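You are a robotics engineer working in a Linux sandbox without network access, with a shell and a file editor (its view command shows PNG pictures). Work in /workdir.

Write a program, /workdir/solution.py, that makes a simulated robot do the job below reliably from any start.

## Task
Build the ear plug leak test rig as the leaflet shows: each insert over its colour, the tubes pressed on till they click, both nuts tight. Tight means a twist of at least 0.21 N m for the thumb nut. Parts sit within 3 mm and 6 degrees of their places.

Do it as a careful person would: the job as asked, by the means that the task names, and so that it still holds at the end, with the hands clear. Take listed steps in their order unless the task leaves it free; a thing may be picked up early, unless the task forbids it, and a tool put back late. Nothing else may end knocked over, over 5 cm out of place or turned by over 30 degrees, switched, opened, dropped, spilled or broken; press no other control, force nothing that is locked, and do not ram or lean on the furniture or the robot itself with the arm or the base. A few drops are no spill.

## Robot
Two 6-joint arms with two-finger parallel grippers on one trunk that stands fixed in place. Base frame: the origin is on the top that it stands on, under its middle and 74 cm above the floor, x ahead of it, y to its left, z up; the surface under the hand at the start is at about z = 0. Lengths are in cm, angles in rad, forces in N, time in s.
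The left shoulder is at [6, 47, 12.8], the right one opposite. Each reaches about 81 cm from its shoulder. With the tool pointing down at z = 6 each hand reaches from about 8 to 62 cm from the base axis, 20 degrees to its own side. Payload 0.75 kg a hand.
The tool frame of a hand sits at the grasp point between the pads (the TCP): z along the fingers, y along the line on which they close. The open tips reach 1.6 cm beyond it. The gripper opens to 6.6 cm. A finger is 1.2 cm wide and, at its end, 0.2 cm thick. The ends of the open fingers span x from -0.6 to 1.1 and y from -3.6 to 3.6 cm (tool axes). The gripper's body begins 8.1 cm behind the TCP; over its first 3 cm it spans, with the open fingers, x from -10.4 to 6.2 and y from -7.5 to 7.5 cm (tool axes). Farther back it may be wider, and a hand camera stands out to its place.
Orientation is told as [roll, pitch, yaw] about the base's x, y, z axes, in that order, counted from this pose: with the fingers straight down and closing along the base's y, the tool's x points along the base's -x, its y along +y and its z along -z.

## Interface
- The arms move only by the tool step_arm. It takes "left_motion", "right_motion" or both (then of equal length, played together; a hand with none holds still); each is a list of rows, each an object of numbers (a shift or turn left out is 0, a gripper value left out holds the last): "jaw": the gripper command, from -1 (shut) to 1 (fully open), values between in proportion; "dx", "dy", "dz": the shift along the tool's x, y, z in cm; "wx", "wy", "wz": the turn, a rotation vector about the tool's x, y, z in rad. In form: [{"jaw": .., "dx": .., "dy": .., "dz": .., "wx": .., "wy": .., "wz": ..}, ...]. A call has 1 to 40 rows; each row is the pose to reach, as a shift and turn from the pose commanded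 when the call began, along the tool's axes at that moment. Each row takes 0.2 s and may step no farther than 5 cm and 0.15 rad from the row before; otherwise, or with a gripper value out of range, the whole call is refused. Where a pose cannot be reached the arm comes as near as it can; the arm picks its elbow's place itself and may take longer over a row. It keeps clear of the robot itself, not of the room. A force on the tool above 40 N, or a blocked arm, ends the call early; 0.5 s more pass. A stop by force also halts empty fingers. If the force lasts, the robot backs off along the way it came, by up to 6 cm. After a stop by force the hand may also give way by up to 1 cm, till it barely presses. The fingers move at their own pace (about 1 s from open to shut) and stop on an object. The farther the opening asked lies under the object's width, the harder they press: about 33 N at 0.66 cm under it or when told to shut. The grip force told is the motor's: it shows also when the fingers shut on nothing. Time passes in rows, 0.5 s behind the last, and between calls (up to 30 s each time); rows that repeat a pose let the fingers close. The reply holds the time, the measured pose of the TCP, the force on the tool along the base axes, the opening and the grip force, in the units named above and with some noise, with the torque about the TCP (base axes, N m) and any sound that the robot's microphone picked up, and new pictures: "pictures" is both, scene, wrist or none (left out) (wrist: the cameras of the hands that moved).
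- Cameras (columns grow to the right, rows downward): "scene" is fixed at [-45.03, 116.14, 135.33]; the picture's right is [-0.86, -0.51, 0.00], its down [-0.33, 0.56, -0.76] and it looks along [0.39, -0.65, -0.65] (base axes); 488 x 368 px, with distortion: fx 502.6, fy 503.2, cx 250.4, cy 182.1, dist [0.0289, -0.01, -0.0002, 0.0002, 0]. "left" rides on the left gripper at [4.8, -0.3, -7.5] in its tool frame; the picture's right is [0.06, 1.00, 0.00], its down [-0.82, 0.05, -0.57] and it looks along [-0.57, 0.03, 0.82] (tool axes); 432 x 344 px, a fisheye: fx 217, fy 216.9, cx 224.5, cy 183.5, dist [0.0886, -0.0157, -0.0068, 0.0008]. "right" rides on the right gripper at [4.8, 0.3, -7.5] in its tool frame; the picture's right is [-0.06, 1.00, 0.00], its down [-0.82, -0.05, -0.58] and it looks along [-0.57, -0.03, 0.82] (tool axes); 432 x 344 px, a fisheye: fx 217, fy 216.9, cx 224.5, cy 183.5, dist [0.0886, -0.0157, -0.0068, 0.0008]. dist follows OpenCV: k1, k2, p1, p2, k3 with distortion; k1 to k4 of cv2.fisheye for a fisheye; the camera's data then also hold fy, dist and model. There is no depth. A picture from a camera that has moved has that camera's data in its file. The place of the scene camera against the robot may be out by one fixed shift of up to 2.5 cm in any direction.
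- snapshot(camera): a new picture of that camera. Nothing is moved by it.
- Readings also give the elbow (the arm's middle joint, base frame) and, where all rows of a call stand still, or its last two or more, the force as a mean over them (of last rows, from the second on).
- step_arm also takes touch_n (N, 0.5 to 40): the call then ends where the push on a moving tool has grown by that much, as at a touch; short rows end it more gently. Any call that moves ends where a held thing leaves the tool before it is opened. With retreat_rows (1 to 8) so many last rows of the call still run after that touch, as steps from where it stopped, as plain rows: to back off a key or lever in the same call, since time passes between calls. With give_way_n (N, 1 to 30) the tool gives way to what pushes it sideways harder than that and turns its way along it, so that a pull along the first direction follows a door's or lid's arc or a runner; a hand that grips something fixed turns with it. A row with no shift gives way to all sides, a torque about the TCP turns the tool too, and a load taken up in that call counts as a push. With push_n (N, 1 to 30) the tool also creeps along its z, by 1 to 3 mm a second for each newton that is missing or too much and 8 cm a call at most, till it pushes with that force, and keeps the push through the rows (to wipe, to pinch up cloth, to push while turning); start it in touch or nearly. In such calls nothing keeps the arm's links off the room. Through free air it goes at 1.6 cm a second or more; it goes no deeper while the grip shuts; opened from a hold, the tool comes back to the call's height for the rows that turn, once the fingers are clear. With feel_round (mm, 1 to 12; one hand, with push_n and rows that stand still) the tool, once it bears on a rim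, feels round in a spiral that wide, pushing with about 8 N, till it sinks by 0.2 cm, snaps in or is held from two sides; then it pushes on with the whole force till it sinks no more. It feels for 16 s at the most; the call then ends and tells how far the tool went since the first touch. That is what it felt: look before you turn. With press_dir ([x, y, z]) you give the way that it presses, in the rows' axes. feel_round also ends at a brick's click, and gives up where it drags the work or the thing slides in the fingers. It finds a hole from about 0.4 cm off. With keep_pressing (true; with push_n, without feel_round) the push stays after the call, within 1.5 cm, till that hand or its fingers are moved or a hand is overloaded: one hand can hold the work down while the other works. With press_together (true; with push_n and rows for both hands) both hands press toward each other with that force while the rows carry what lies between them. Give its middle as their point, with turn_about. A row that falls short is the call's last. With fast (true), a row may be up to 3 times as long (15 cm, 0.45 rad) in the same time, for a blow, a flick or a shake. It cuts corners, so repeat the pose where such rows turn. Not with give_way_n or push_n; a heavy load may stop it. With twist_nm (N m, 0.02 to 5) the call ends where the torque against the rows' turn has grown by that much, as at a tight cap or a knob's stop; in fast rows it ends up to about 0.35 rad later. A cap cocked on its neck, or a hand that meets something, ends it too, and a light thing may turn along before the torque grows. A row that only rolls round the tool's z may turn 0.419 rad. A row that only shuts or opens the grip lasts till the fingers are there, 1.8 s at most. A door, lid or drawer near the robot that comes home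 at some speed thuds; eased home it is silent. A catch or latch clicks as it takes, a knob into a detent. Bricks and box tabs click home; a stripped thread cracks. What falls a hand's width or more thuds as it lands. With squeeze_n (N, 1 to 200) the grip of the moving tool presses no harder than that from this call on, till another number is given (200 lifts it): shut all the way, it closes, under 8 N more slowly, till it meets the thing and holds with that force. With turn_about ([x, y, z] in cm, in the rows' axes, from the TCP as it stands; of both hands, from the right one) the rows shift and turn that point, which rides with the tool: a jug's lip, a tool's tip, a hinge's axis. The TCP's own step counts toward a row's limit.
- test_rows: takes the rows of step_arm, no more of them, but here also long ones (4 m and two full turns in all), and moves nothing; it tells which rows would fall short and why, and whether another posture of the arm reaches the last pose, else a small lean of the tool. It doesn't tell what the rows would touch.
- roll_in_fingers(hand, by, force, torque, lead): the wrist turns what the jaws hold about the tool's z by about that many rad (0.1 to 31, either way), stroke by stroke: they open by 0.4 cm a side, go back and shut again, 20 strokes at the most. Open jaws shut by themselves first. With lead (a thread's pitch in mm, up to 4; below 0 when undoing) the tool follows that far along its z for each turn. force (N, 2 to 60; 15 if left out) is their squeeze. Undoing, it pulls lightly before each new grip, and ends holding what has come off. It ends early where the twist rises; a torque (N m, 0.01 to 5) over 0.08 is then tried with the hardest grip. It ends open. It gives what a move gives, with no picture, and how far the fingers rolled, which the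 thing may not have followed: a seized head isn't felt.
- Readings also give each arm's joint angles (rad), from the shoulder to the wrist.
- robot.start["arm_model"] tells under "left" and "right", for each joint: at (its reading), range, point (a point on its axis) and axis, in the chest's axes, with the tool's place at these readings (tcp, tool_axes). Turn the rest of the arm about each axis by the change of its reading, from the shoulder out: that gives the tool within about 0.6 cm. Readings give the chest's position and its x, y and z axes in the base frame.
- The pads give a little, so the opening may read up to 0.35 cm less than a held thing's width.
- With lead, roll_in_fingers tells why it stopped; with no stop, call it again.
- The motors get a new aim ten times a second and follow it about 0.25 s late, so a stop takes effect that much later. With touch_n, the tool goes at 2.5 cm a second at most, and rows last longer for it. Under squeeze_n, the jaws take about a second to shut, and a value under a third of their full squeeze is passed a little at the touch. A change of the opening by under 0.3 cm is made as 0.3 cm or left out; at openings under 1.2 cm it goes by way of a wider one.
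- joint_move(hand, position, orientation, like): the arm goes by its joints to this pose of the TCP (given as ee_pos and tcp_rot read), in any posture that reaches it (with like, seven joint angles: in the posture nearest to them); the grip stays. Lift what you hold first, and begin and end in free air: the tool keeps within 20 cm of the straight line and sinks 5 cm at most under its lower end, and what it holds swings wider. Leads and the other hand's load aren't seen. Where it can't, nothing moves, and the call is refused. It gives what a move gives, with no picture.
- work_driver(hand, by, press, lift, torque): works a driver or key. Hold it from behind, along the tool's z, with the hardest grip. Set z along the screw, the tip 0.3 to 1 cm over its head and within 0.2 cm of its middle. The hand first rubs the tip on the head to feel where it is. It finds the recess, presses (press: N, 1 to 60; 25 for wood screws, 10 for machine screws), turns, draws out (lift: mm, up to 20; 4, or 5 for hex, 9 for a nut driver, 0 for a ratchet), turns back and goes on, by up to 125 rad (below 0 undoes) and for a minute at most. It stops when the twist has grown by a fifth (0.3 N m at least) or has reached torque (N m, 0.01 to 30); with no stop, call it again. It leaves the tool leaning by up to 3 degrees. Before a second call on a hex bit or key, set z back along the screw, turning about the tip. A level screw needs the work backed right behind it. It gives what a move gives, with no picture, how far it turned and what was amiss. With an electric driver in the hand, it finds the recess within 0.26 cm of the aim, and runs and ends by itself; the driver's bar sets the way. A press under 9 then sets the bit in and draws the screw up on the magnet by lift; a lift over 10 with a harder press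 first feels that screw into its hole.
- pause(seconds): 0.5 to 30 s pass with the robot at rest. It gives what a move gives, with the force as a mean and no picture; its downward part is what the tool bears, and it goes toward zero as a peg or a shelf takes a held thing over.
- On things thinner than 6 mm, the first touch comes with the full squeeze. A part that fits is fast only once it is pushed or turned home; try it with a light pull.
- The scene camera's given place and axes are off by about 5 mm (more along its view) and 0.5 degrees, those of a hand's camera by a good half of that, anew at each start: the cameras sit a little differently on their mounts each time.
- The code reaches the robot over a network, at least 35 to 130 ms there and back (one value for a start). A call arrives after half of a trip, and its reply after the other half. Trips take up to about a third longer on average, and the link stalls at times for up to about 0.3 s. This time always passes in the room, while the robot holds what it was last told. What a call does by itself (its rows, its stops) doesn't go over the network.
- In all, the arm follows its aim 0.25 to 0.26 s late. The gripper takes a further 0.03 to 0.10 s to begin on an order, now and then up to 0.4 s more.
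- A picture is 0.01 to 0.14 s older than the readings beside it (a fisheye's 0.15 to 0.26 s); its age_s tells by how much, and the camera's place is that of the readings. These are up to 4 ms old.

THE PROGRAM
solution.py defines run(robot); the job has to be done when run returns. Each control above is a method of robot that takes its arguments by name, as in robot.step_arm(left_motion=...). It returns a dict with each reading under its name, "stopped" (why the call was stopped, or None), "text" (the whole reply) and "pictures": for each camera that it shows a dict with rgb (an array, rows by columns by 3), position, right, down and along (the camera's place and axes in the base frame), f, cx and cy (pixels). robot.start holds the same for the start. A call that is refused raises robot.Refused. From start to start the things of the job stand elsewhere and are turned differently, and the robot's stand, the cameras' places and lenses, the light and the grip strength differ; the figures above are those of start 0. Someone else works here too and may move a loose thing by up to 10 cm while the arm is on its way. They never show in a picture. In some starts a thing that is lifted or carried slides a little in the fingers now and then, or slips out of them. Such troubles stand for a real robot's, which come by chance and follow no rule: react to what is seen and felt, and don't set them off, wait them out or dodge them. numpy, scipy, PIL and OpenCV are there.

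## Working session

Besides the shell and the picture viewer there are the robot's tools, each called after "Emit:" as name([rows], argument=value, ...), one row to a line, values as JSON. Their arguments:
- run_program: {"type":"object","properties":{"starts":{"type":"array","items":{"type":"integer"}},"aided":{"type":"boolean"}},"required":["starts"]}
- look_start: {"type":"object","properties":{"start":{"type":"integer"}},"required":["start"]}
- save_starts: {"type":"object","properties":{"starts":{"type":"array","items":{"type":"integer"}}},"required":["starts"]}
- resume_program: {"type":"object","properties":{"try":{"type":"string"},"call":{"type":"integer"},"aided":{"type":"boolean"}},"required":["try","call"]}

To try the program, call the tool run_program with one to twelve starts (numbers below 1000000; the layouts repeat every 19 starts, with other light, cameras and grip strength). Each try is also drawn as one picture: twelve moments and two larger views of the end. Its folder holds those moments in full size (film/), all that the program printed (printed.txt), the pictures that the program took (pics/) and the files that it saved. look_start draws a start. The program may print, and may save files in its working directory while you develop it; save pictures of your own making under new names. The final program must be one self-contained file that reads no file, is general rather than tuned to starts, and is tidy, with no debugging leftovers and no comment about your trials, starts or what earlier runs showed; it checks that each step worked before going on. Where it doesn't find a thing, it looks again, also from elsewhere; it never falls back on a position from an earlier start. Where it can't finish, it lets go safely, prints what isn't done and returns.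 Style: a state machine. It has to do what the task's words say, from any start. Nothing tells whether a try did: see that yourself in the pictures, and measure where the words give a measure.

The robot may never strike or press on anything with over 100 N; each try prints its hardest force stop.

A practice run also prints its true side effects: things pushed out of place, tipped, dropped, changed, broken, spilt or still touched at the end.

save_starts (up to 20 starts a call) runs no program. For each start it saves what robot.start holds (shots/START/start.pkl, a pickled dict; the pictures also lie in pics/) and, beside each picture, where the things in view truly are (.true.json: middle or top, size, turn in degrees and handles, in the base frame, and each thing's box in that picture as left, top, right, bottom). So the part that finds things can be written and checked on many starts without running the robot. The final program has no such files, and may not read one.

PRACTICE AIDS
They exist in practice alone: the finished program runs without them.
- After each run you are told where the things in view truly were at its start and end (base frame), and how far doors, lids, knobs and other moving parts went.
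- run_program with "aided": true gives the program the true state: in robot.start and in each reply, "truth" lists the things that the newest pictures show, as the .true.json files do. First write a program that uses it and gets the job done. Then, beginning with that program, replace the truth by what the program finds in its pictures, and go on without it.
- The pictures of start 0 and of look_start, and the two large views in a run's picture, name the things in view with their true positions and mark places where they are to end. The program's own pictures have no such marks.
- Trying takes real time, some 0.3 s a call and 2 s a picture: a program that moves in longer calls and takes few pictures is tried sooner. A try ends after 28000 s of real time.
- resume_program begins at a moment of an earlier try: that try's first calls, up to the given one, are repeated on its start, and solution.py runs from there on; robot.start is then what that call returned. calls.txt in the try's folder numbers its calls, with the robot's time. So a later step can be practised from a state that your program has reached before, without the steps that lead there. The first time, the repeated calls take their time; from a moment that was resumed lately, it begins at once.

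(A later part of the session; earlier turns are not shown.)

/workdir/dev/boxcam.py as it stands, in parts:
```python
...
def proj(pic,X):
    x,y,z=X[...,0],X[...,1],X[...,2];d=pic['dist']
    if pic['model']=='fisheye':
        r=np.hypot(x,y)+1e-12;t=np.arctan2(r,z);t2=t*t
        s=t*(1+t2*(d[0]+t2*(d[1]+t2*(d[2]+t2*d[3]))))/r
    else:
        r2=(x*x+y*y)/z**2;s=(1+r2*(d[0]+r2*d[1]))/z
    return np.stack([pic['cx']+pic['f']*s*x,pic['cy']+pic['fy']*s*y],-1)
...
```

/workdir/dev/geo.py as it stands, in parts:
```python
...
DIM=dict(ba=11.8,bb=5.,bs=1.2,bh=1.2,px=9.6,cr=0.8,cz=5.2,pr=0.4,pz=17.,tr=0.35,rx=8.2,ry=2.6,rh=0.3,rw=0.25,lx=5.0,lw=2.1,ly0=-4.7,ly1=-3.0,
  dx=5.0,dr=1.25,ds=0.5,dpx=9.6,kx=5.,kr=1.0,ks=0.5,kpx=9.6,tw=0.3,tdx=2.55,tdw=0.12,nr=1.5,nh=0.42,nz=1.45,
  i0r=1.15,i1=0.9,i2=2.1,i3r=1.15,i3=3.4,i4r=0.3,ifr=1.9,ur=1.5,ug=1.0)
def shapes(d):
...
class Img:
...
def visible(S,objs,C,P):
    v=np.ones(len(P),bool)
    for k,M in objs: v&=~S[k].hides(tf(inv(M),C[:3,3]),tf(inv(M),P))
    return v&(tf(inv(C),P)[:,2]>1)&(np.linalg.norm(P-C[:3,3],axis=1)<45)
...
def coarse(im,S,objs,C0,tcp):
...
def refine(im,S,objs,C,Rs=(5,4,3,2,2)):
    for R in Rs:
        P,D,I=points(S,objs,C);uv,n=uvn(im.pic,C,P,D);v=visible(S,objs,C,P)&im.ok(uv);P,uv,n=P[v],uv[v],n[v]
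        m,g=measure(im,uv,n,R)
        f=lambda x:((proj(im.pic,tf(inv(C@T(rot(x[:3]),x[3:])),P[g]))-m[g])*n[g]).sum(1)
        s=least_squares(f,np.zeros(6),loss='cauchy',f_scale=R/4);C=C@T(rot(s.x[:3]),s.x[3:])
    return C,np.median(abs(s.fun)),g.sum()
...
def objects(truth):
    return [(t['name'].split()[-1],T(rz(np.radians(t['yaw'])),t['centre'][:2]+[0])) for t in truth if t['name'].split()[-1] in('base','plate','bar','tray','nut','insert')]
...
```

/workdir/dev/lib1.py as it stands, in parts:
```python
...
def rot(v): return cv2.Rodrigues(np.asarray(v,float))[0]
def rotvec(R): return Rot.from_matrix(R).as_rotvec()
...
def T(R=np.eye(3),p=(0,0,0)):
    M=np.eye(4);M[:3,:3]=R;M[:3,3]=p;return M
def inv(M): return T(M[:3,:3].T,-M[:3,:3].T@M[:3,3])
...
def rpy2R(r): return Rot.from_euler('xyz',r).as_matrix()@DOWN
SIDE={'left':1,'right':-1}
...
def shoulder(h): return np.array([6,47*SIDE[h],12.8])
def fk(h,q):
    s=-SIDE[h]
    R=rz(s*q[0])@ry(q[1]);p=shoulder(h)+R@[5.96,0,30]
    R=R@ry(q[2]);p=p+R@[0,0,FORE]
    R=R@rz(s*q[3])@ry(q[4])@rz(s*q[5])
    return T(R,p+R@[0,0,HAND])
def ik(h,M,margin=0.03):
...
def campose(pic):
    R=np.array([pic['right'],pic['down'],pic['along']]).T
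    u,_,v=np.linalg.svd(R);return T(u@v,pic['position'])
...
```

```bash
cd /workdir
cat > dev/truthcams.py <<'EOF'
import sys;sys.path.insert(0,'dev')
from geo import *
import json,glob
DIM.update(json.load(open('dev/dim.json')));S=shapes(DIM)
def truth(s):
    seen={}
    for c in ['scene','left','right']:
        for t in json.load(open(f'shots/{s%19}/pics/000_{c}.true.json'))['things']: seen[(t['name'],tuple(t['centre']))]=t
    return list(seen.values())
def calcam(h,x,q,X): 
    C=T(p=-shoulder(h))@fk(h,q+x[:6])@X@T(rot(x[6:9]),x[9:12]);return T(p=shoulder(h)+x[15:18])@T(rot(x[12:15]))@C
if __name__=='__main__':
  for d in sys.argv[1:]:
    s=int(d.split('start')[1]);log=pickle.load(open(d+'/log.pkl','rb'));objs=objects(truth(s));out={};cal={}
    for h in SIDE:
        D=[]
        for i,(n,k,r) in enumerate(log):
            if i==0 or h not in r.get('pictures',{}) or len(D)>=8: continue
            pic=r['pictures'][h];im=Img(pic);C0=campose(pic);M=T(rpy2R(r[h+'_tcp_rot']),r[h+'_ee_pos'])
            D.append([i,im,ik(h,M,0),inv(M)@C0,coarse(im,S,objs,C0,M[:3,3])])
        X=np.mean([d[3] for d in D],0);x=np.zeros(18)
        for it in range(2):
            for e in D:
                if it: e[4]=calcam(h,x,e[2],X)
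                if e[4] is not None: e[4]=refine(e[1],S,objs,e[4])[0]
            def res(x):
                o=[]
                for i,im,q,_,C in D:
                    if C is None: continue
                    Cm=calcam(h,x,q,X);o.append(np.r_[(Cm-C)[:3,3]*10,rotvec(Cm[:3,:3]@C[:3,:3].T)*300])
                return np.r_[np.concatenate(o),x*np.r_[[30,50,50,10,10,10],[200]*3,[3]*3,[300]*3,[2]*3]]
            sol=least_squares(res,x,loss='cauchy' if it else 'soft_l1');x=sol.x
        print(s,h[0],'%.2f'%np.median(abs(sol.fun)),'off',np.degrees(x[:6]).round(1),'cam',np.degrees(x[6:9]).round(1),x[9:12].round(2),'base',np.degrees(x[12:15]).round(1),x[15:18].round(2),flush=True)
        cal[h]=(x,X)
        for i,im,q,_,C in D: out[i]=(h,calcam(h,x,q,X))
    pickle.dump((cal,out),open(d+'/tcams.pkl','wb'))
EOF
export OMP_NUM_THREADS=1; ls -d runs/006* runs/007* | xargs -P2 -n6 python3 dev/truthcams.py
```

```text
1 l 0.29 off [ 0.7  0.1 -0.1 -2.2  0.5  1.3] cam [-0.4  0.   0. ] [-0.32 -0.2  -0.4 ] base [ 0.   0.1 -0. ] [ 0.14 -0.03 -0.09]
28 l 0.42 off [-0.9 -0.6  0.6  0.7  0.8 -2.4] cam [-0.4 -0.1 -0.1] [ 0.07 -0.04 -0.23] base [0.1 0.  0. ] [ 0.18 -0.35  0.14]
28 r 0.35 off [-0.2  0.5  0.3  1.  -1.8  2.9] cam [-0.   0.1  0.1] [ 0.26  0.04 -0.34] base [ 0.1 -0.4 -0. ] [-0.53 -0.05 -0.2 ]
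1 r 0.40 off [ 0.3  0.1  0.1 -0.7 -0.6 -0.7] cam [-0.3  0.1  0.1] [-0.3  -0.13 -0.83] base [0.1 0.1 0. ] [-0.05 -0.01 -0.2 ]
31 l 0.27 off [ 1.7 -0.2  0.1 -4.7  0.9  4.1] cam [0.1 0.4 0.1] [ 0.27  0.12 -0.25] base [ 0.3 -0.  -0. ] [ 0.49 -0.37 -0.03]
19 l 0.34 off [-1.  -0.2  0.4  3.2  0.2 -0.5] cam [-0.3  0.1  0. ] [ 0.14  0.01 -0.26] base [ 0.3 -0.2  0. ] [0.23 0.17 0.2 ]
31 r 0.41 off [ 0.1 -0.4  0.3 -0.4 -1.4  0. ] cam [-0.4  0.  -0. ] [0.43 0.08 0.45] base [-0.   0.2  0. ] [-0.25  0.04 -0.26]
19 r 0.38 off [ 0.1 -0.2 -0.1  1.1 -1.1  1.6] cam [-0.1  0.1  0.1] [-0.22  0.22 -0.02] base [0.1 0.1 0. ] [-0.05 -0.41 -0.  ]
33 l 0.29 off [-0.4 -0.1 -0.6  1.4  1.7  1.7] cam [ 0. -0. -0.] [0.06 0.13 0.34] base [0.1 0.  0. ] [ 0.34 -0.   -0.07]
21 l 0.40 off [-1.7 -0.8  0.4  4.2 -0.7 -1.4] cam [0.2 0.  0. ] [ 0.13 -0.04  0.07] base [-0.  0.  0.] [-0.27  0.03 -0.18]
33 r 0.34 off [-0.8 -0.8  0.3  2.6  0.2 -1.5] cam [-0.6  0.1  0. ] [ 0.13 -0.02  0.03] base [-0.2  0.1 -0. ] [ 0.23 -0.12 -0.34]
21 r 0.34 off [ 0.7  0.  -0.1 -1.6  2.1 -1.5] cam [-0.2  0.  -0. ] [ 0.51 -0.09 -0.96] base [-0.3 -0.   0. ] [ 0.73  0.07 -0.23]
24 l 0.32 off [-0.5 -0.5  0.8  1.1 -3.9 -1.1] cam [-0.5  0.2  0.1] [-0.18 -0.02  0.  ] base [ 0.2 -0.1  0. ] [-1.01  0.01  0.03]
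35 l 0.44 off [ 0.4  0.5 -0.  -0.7 -2.4  0.7] cam [-0.1  0.1  0.1] [0.07 0.22 0.22] base [-0.  -0.1 -0. ] [-0.73  0.04 -0.25]
24 r 0.28 off [-0.2  0.   0.   1.   0.2 -2.6] cam [-0.4 -0.1 -0.1] [ 0.07 -0.1   0.26] base [ 0.1 -0.1 -0. ] [ 0.13 -0.05 -0.13]
35 r 0.42 off [-1.1 -0.3  0.1  3.3  0.3 -1. ] cam [0.1 0.  0. ] [ 0.56  0.29 -0.36] base [-0.   0.2 -0. ] [ 0.16 -0.22 -0.18]
25 l 0.48 off [ 0.9  0.1 -0.2 -1.9 -3.   2.9] cam [0.3 0.  0. ] [0.04 0.22 0.57] base [ 0.  -0.1 -0. ] [-0.74 -0.13 -0.1 ]
37 l 0.35 off [-0.6 -0.4  0.3  2.  -1.  -1.2] cam [0.3 0.  0. ] [0.18 0.21 0.19] base [0. 0. 0.] [-0.18  0.12 -0.16]
25 r 0.36 off [-0.2 -0.3  0.6  0.6 -0.1 -3.6] cam [-0.3  0.1  0.1] [-0.08 -0.18  0.3 ] base [-0. -0. -0.] [0.09 0.07 0.06]
37 r 0.32 off [ 0.2  0.3  0.1 -1.7 -0.2 -0. ] cam [0.4 0.1 0.1] [-0.43 -0.01 -0.43] base [-0.  -0.1  0. ] [-0.25  0.25 -0.1 ]
27 l 0.38 off [-0.9 -0.2  0.1  2.9  0.4 -0.6] cam [0.2 0.1 0.1] [0.48 0.06 0.02] base [ 0.2 -0.1  0. ] [0.28 0.22 0.37]
27 r 0.20 off [-0.4 -0.  -0.1  0.5 -0.5 -0.1] cam [-0.1  0.   0. ] [0.1  0.02 0.06] base [-0.1 -0.1 -0. ] [-0.36  0.06 -0.05]
```

```bash
cd /workdir; cat > dev/cols.py <<'EOF'
import sys;sys.path.insert(0,'dev')
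from truthcams import *
from collections import defaultdict
acc=defaultdict(list)
def lc(rgb):
    L=np.log(rgb+6.);return np.stack([L[...,0]-L[...,1],L[...,2]-L[...,1],L.mean(-1)],-1)
for d in sorted(glob.glob('runs/00[67]*')):
    s=int(d.split('start')[1]);log=pickle.load(open(d+'/log.pkl','rb'));cal,cams=pickle.load(open(d+'/tcams.pkl','rb'));tr=truth(s);objs=objects(tr);tabs=[]
    for i,(h,C) in cams.items():
        pic=log[i][2]['pictures'][h];im=Img(pic);F=lc(cv2.GaussianBlur(pic['rgb'].astype(np.float32),(0,0),0.8))
        def samp(P,vis=True):
            uv=proj(pic,tf(inv(C),P));v=im.ok(uv)&(visible(S,objs,C,P) if vis else True)
            return im.at(F,uv[v]) if v.any() else np.zeros((0,3))
        g=np.stack(np.meshgrid(np.arange(5,45,1.),np.arange(-45,45,1.),[0]),-1).reshape(-1,3);t=samp(g);t0=np.median(t,0);acc['table'].append(t-t0);tabs.append(t0)
        a=np.arange(12)*np.pi/6;ring=lambda r,z:np.c_[r*np.cos(a),r*np.sin(a),0*a+z]
        for k,M in objs:
            if k=='base':
                for n,x in(('lblue',-5.2),('lorange',0),('lgreen',5.2)): acc[n].append(samp(tf(M,np.array([[x+dx,y,1.62] for dx in(-1.8,1.8) for y in(-4.3,-3.6)])))-t0)
                acc[k].append(samp(tf(M,np.array([[x,y,1.62] for x in(-6,0,6) for y in(-1.5,1.5)])))-t0)
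            if k in('plate','bar'): acc[k].append(samp(tf(M,np.array([[x,y,1.21] for x in(-7.8,-2.6,2.6,7.8) for y in(-1.,1.)])))-t0)
            if k=='tray': acc[k].append(samp(tf(M,np.array([[x,y,2.61] for x in(-5,0,5) for y in(-1.,1.)])))-t0)
            if k=='nut': acc[k].append(samp(tf(M,ring(0.9,1.51)))-t0)
            if k=='insert':
                c=samp(tf(M,ring(1.5,2.21)))-t0
                if len(c): m=np.median(c,0);acc['iorange' if m[0]>0 else 'iblue' if m[1]>0.5 else 'igreen'].append(c)
        for t in tr:
            if 'tube' in t['name']: acc['tube'].append(samp(np.array([t['centre']])+ring(0.5,0))-t0)
            if 'shirt' in t['name']: acc['shirt'].append(samp(np.array([t['centre']])+ring(3,0))-t0)
    print(s,np.array(tabs)[:8].mean(0).round(2),np.array(tabs)[8:].mean(0).round(2),np.array(tabs)[:8].std(0).round(2))
img=np.full((700,1400,3),255,np.uint8);rng=np.random.default_rng(0)
col=dict(table=(120,160,200),lblue=(255,150,0),lorange=(0,180,255),lgreen=(0,255,0),base=(128,128,128),plate=(200,0,200),bar=(0,0,0),tray=(255,150,255),nut=(0,200,200),iorange=(0,0,255),iblue=(255,0,0),igreen=(0,128,0),tube=(200,200,0),shirt=(100,60,0))
for k in col:
    v=np.vstack(acc[k]);print(k,len(v),np.percentile(v,[3,50,97],axis=0).T.round(2).tolist())
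    for p in v[rng.permutation(len(v))[:3000 if k=='table' else 500]]:
        cv2.circle(img,(int(450+p[0]*200),int(400-p[1]*200)),1,col[k],-1);cv2.circle(img,(int(1100+p[1]*200),int(250-p[2]*200)),1,col[k],-1)
cv2.imwrite('dev/m.png',img)
EOF
python3 dev/cols.py
```

```text
1 [ 0.16 -0.33  4.81] [ 0.17 -0.32  4.77] [0.01 0.01 0.08]
19 [ 0.18 -0.35  4.89] [ 0.13 -0.32  4.82] [0.01 0.01 0.06]
21 [ 0.14 -0.31  4.96] [ 0.15 -0.3   4.98] [0.01 0.02 0.07]
24 [ 0.21 -0.34  4.84] [ 0.16 -0.29  4.88] [0.01 0.02 0.06]
25 [ 0.17 -0.31  4.88] [ 0.19 -0.3   5.12] [0.01 0.02 0.07]
27 [ 0.15 -0.26  4.82] [ 0.16 -0.29  4.89] [0.01 0.01 0.09]
28 [ 0.18 -0.33  4.71] [ 0.18 -0.33  4.81] [0.01 0.02 0.1 ]
31 [ 0.14 -0.29  4.85] [ 0.16 -0.29  4.86] [0.01 0.02 0.08]
33 [ 0.1  -0.26  4.78] [ 0.13 -0.28  4.97] [0.01 0.01 0.05]
35 [ 0.15 -0.27  4.96] [ 0.1  -0.2   5.14] [0.01 0.02 0.09]
37 [ 0.18 -0.27  4.73] [ 0.18 -0.28  4.94] [0.01 0.01 0.05]
table 146650 [[-0.13, 0.0, 0.04], [-0.06, 0.0, 0.2], [-0.48, 0.0, 0.2]]
lblue 497 [[-0.75, -0.57, -0.39], [0.49, 0.64, 0.75], [-0.36, -0.07, 0.08]]
lorange 506 [[0.08, 0.24, 0.32], [-0.36, -0.19, 0.02], [-0.25, 0.03, 0.19]]
lgreen 475 [[-0.74, -0.62, -0.45], [-0.1, -0.03, 0.06], [-0.37, -0.08, 0.11]]
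base 733 [[-0.23, -0.21, -0.18], [0.27, 0.32, 0.36], [-0.49, -0.19, -0.01]]
plate 604 [[-0.17, -0.15, -0.13], [0.21, 0.25, 0.28], [0.22, 0.45, 0.61]]
bar 252 [[-0.19, -0.16, -0.12], [0.22, 0.27, 0.32], [-1.18, -0.9, -0.36]]
tray 379 [[-0.18, -0.16, -0.11], [0.12, 0.25, 0.29], [-0.78, 0.08, 0.31]]
nut 1413 [[-0.17, 0.09, 0.16], [-0.97, -0.71, 0.06], [-0.9, -0.5, 0.54]]
iorange 452 [[0.23, 0.43, 0.5], [-0.79, -0.53, 0.01], [-0.85, -0.41, 0.05]]
iblue 568 [[-0.92, -0.69, -0.33], [0.53, 0.76, 0.85], [-0.81, -0.42, 0.04]]
igreen 656 [[-0.95, -0.78, -0.47], [-0.26, -0.18, 0.02], [-0.85, -0.45, -0.05]]
tube 2020 [[-0.26, -0.23, -0.2], [0.2, 0.27, 0.32], [-0.14, 0.05, 0.32]]
shirt 78 [[-0.91, -0.84, -0.68], [0.31, 0.35, 0.37], [-1.19, -0.43, -0.3]]
```

View /workdir/dev/m.png

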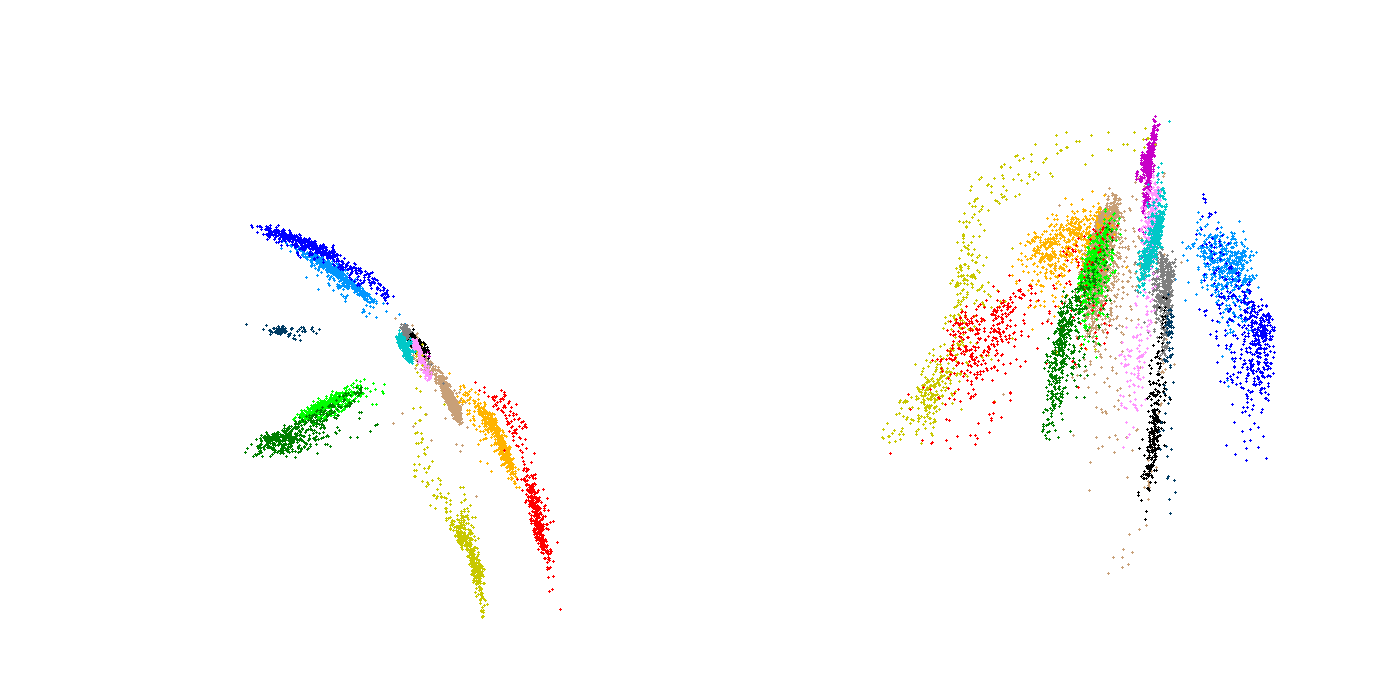

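```bash
cd /workdir; ls; ls dev runs; cat dev/lib1.py
```

```text
dev
pics
runs
shots
solution.py
start0
dev:
an2.py
an3.py
ba.py
boxcam.py
cams.pkl
cams2.pkl
cols.py
crop.py
dim.json
geo.py
kin0.py
kinfit.py
lib0.py
lib1.py
m.png
m2.png
mont.py
o_10.png
o_11.png
o_12.png
o_13.png
o_14.png
o_15.png
o_16.png
o_17.png
o_18.png
o_19.png
o_2.png
o_20.png
o_21.png
o_22.png
o_23.png
o_24.png
o_25.png
o_26.png
o_27.png
o_28.png
o_29.png
o_3.png
o_30.png
o_31.png
o_32.png
o_34.png
o_35.png
o_36.png
o_37.png
o_38.png
o_4.png
o_5.png
o_6.png
o_7.png
o_8.png
ortho.py
room.py
s0.png
scenes0.png
scenes1.png
truthcams.py
x1.py
x2.py
x3.py
x4.py

runs:
002_start15
003_start15
004_start3
005_start3
006_start1
007_start19
007_start21
007_start24
007_start25
007_start27
007_start28
007_start31
007_start33
007_start35
007_start37
import numpy as np, pickle, os, time, cv2
from scipy.spatial.transform import Rotation as Rot
np.set_printoptions(precision=3,suppress=True,linewidth=170)
DOWN=np.diag([-1.,1.,-1.])
def rot(v): return cv2.Rodrigues(np.asarray(v,float))[0]
def rotvec(R): return Rot.from_matrix(R).as_rotvec()
def rx(a): return rot([a,0,0])
def ry(a): return rot([0,a,0])
def rz(a): return rot([0,0,a])
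def T(R=np.eye(3),p=(0,0,0)):
    M=np.eye(4);M[:3,:3]=R;M[:3,3]=p;return M
def inv(M): return T(M[:3,:3].T,-M[:3,:3].T@M[:3,3])
def unit(v): v=np.asarray(v,float);return v/np.linalg.norm(v)
def rpy2R(r): return Rot.from_euler('xyz',r).as_matrix()@DOWN
SIDE={'left':1,'right':-1}
UP=np.hypot(30,5.96);BEND=np.arctan2(5.96,30);FORE=30.;HAND=19.97
LO=np.array([-3.05,-1.81,0.035,-3.05,-1.83,-3.05]);HI=np.array([3.05,1.22,3.1,3.05,2.199,3.05])
def shoulder(h): return np.array([6,47*SIDE[h],12.8])
def fk(h,q):
    s=-SIDE[h]
    R=rz(s*q[0])@ry(q[1]);p=shoulder(h)+R@[5.96,0,30]
    R=R@ry(q[2]);p=p+R@[0,0,FORE]
    R=R@rz(s*q[3])@ry(q[4])@rz(s*q[5])
    return T(R,p+R@[0,0,HAND])
def ik(h,M,margin=0.03):
    s=-SIDE[h];w=M[:3,3]-HAND*M[:3,2]-shoulder(h)
    a=np.arctan2(w[1],w[0]);r=np.hypot(w[0],w[1]);d=np.hypot(r,w[2])
    c=(d*d-UP*UP-FORE*FORE)/(2*UP*FORE)
    if abs(c)>0.992: return None
    e=np.arccos(c);q1=np.arctan2(r,w[2])-np.arctan2(FORE*np.sin(e),UP+FORE*c)-BEND;q2=e+BEND
    W=(rz(a)@ry(q1+q2)).T@M[:3,:3]
    q=np.array([s*a,q1,q2,s*np.arctan2(W[1,2],W[0,2]),np.arccos(np.clip(W[2,2],-1,1)),s*np.arctan2(W[2,1],-W[2,0])])
    return q if np.all(q>LO+margin) and np.all(q<HI-margin) else None
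def tool(p,yaw=0,pitch=0,roll=0): return T(rz(yaw)@ry(-pitch)@rx(roll)@DOWN,p)
def campose(pic):
    R=np.array([pic['right'],pic['down'],pic['along']]).T
    u,_,v=np.linalg.svd(R);return T(u@v,pic['position'])
class Bot:
    def __init__(s,robot):
        s.r=robot; s.last=dict(robot.start); s.log=[('start',{},robot.start)]
        s.cmd={h:s.pose(h) for h in SIDE}; s.tags=[]
    def call(s,name,**k):
        r=getattr(s.r,name)(**k); s.log.append((name,k,r))
        s.last={**s.last,**r}
        return r
    def pose(s,h): return T(rpy2R(s.last[h+'_tcp_rot']),s.last[h+'_ee_pos'])
    def rows(s,h,poses,jaw=None):
        C=inv(s.cmd[h]);rows=[]
        for P in poses:
            D=C@P
            row=dict(zip(('dx','dy','dz','wx','wy','wz'),map(float,np.r_[D[:3,3],rotvec(D[:3,:3])])))
            if jaw is not None: row['jaw']=float(jaw)
            rows.append(row)
        return rows
    def play(s,h,poses,jaw=None,quiet=False,**k):
        pics=k.pop('pictures',None)
        for i in range(0,len(poses),20):
            ch=poses[i:i+20];kk=dict(k)
            if pics and i+20>=len(poses): kk['pictures']=pics
            r=s.call('step_arm',**{h+'_motion':s.rows(h,ch,jaw)},**kk)
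            s.cmd[h]=ch[-1]
            if r['stopped']: break
        M=s.pose(h);P=s.cmd[h]
        extra=[l for l in r['text'].split('\n') if not l.startswith(('time','left_','right_','chest','left joints','right joints'))]
        if not quiet: print(len(s.log)-1,h,'cmd',P[:3,3].round(2),'err',(M-P)[:3,3].round(2),np.degrees(rotvec(M[:3,:3]@P[:3,:3].T)).round(2),'F',r[h+'_force'],'w',r[h+'_gripper_width'],r[h+'_grasp_force'],'t',r['time'],r['stopped'],extra)
        if r['stopped'] or 'out of reach' in r['text']: s.cmd[h]=M
        return r
    def line(s,h,P,jaw=None,v=3.,w=0.12,hold=2,**k):
        C=s.cmd[h];d=P[:3,3]-C[:3,3];rv=rotvec(C[:3,:3].T@P[:3,:3])
        n=int(max(1,np.ceil(np.linalg.norm(d)/v),np.ceil(np.linalg.norm(rv)/w)))
        return s.play(h,[T(C[:3,:3]@rot(rv*i/n),C[:3,3]+d*i/n) for i in list(range(1,n+1))+[n]*hold],jaw,**k)
    def joint(s,h,P,jaw=None,hold=2,**k):
        q0=ik(h,s.cmd[h],0);q1=ik(h,P)
        if q1 is None or q0 is None: print('unreachable',h,P[:3,3],q0,q1);return None
        fine=[fk(h,q0+(q1-q0)*f) for f in np.linspace(0,1,21)]
        n=int(np.ceil(20*max(max(np.linalg.norm((b-a)[:3,3])/3.5,np.linalg.norm(rotvec(a[:3,:3].T@b[:3,:3]))/0.13) for a,b in zip(fine,fine[1:]))))+1
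        return s.play(h,[fk(h,q0+(q1-q0)*i/n) for i in list(range(1,n+1))+[n]*hold],jaw,**k)
    def shift(s,h,d,**k): return s.line(h,T(p=d)@s.cmd[h],**k)
    def jaw(s,h,j,n=6,**k): return s.play(h,[s.cmd[h]]*n,j,**k)
    def save(s): pickle.dump(s.log,open('log.pkl','wb'))
CAM={h:None for h in SIDE}
def camin(h):
    s=SIDE[h];R=np.array([[.058*s,.998,0],[-.821,.047*s,-.569],[-.568,.034*s,.822]]).T
    u,_,v=np.linalg.svd(R);return T(u@v,[4.8,-.3*s,-7.5])
def view(h,target,dist,yaw,pitch,up=0.45):
    M=tool([0,0,0],yaw,pitch);C=M@camin(h)
    d=C[:3,:3]@[0,-np.sin(up),np.cos(up)]
    return T(p=np.array(target)-dist*d-C[:3,3])@M
```

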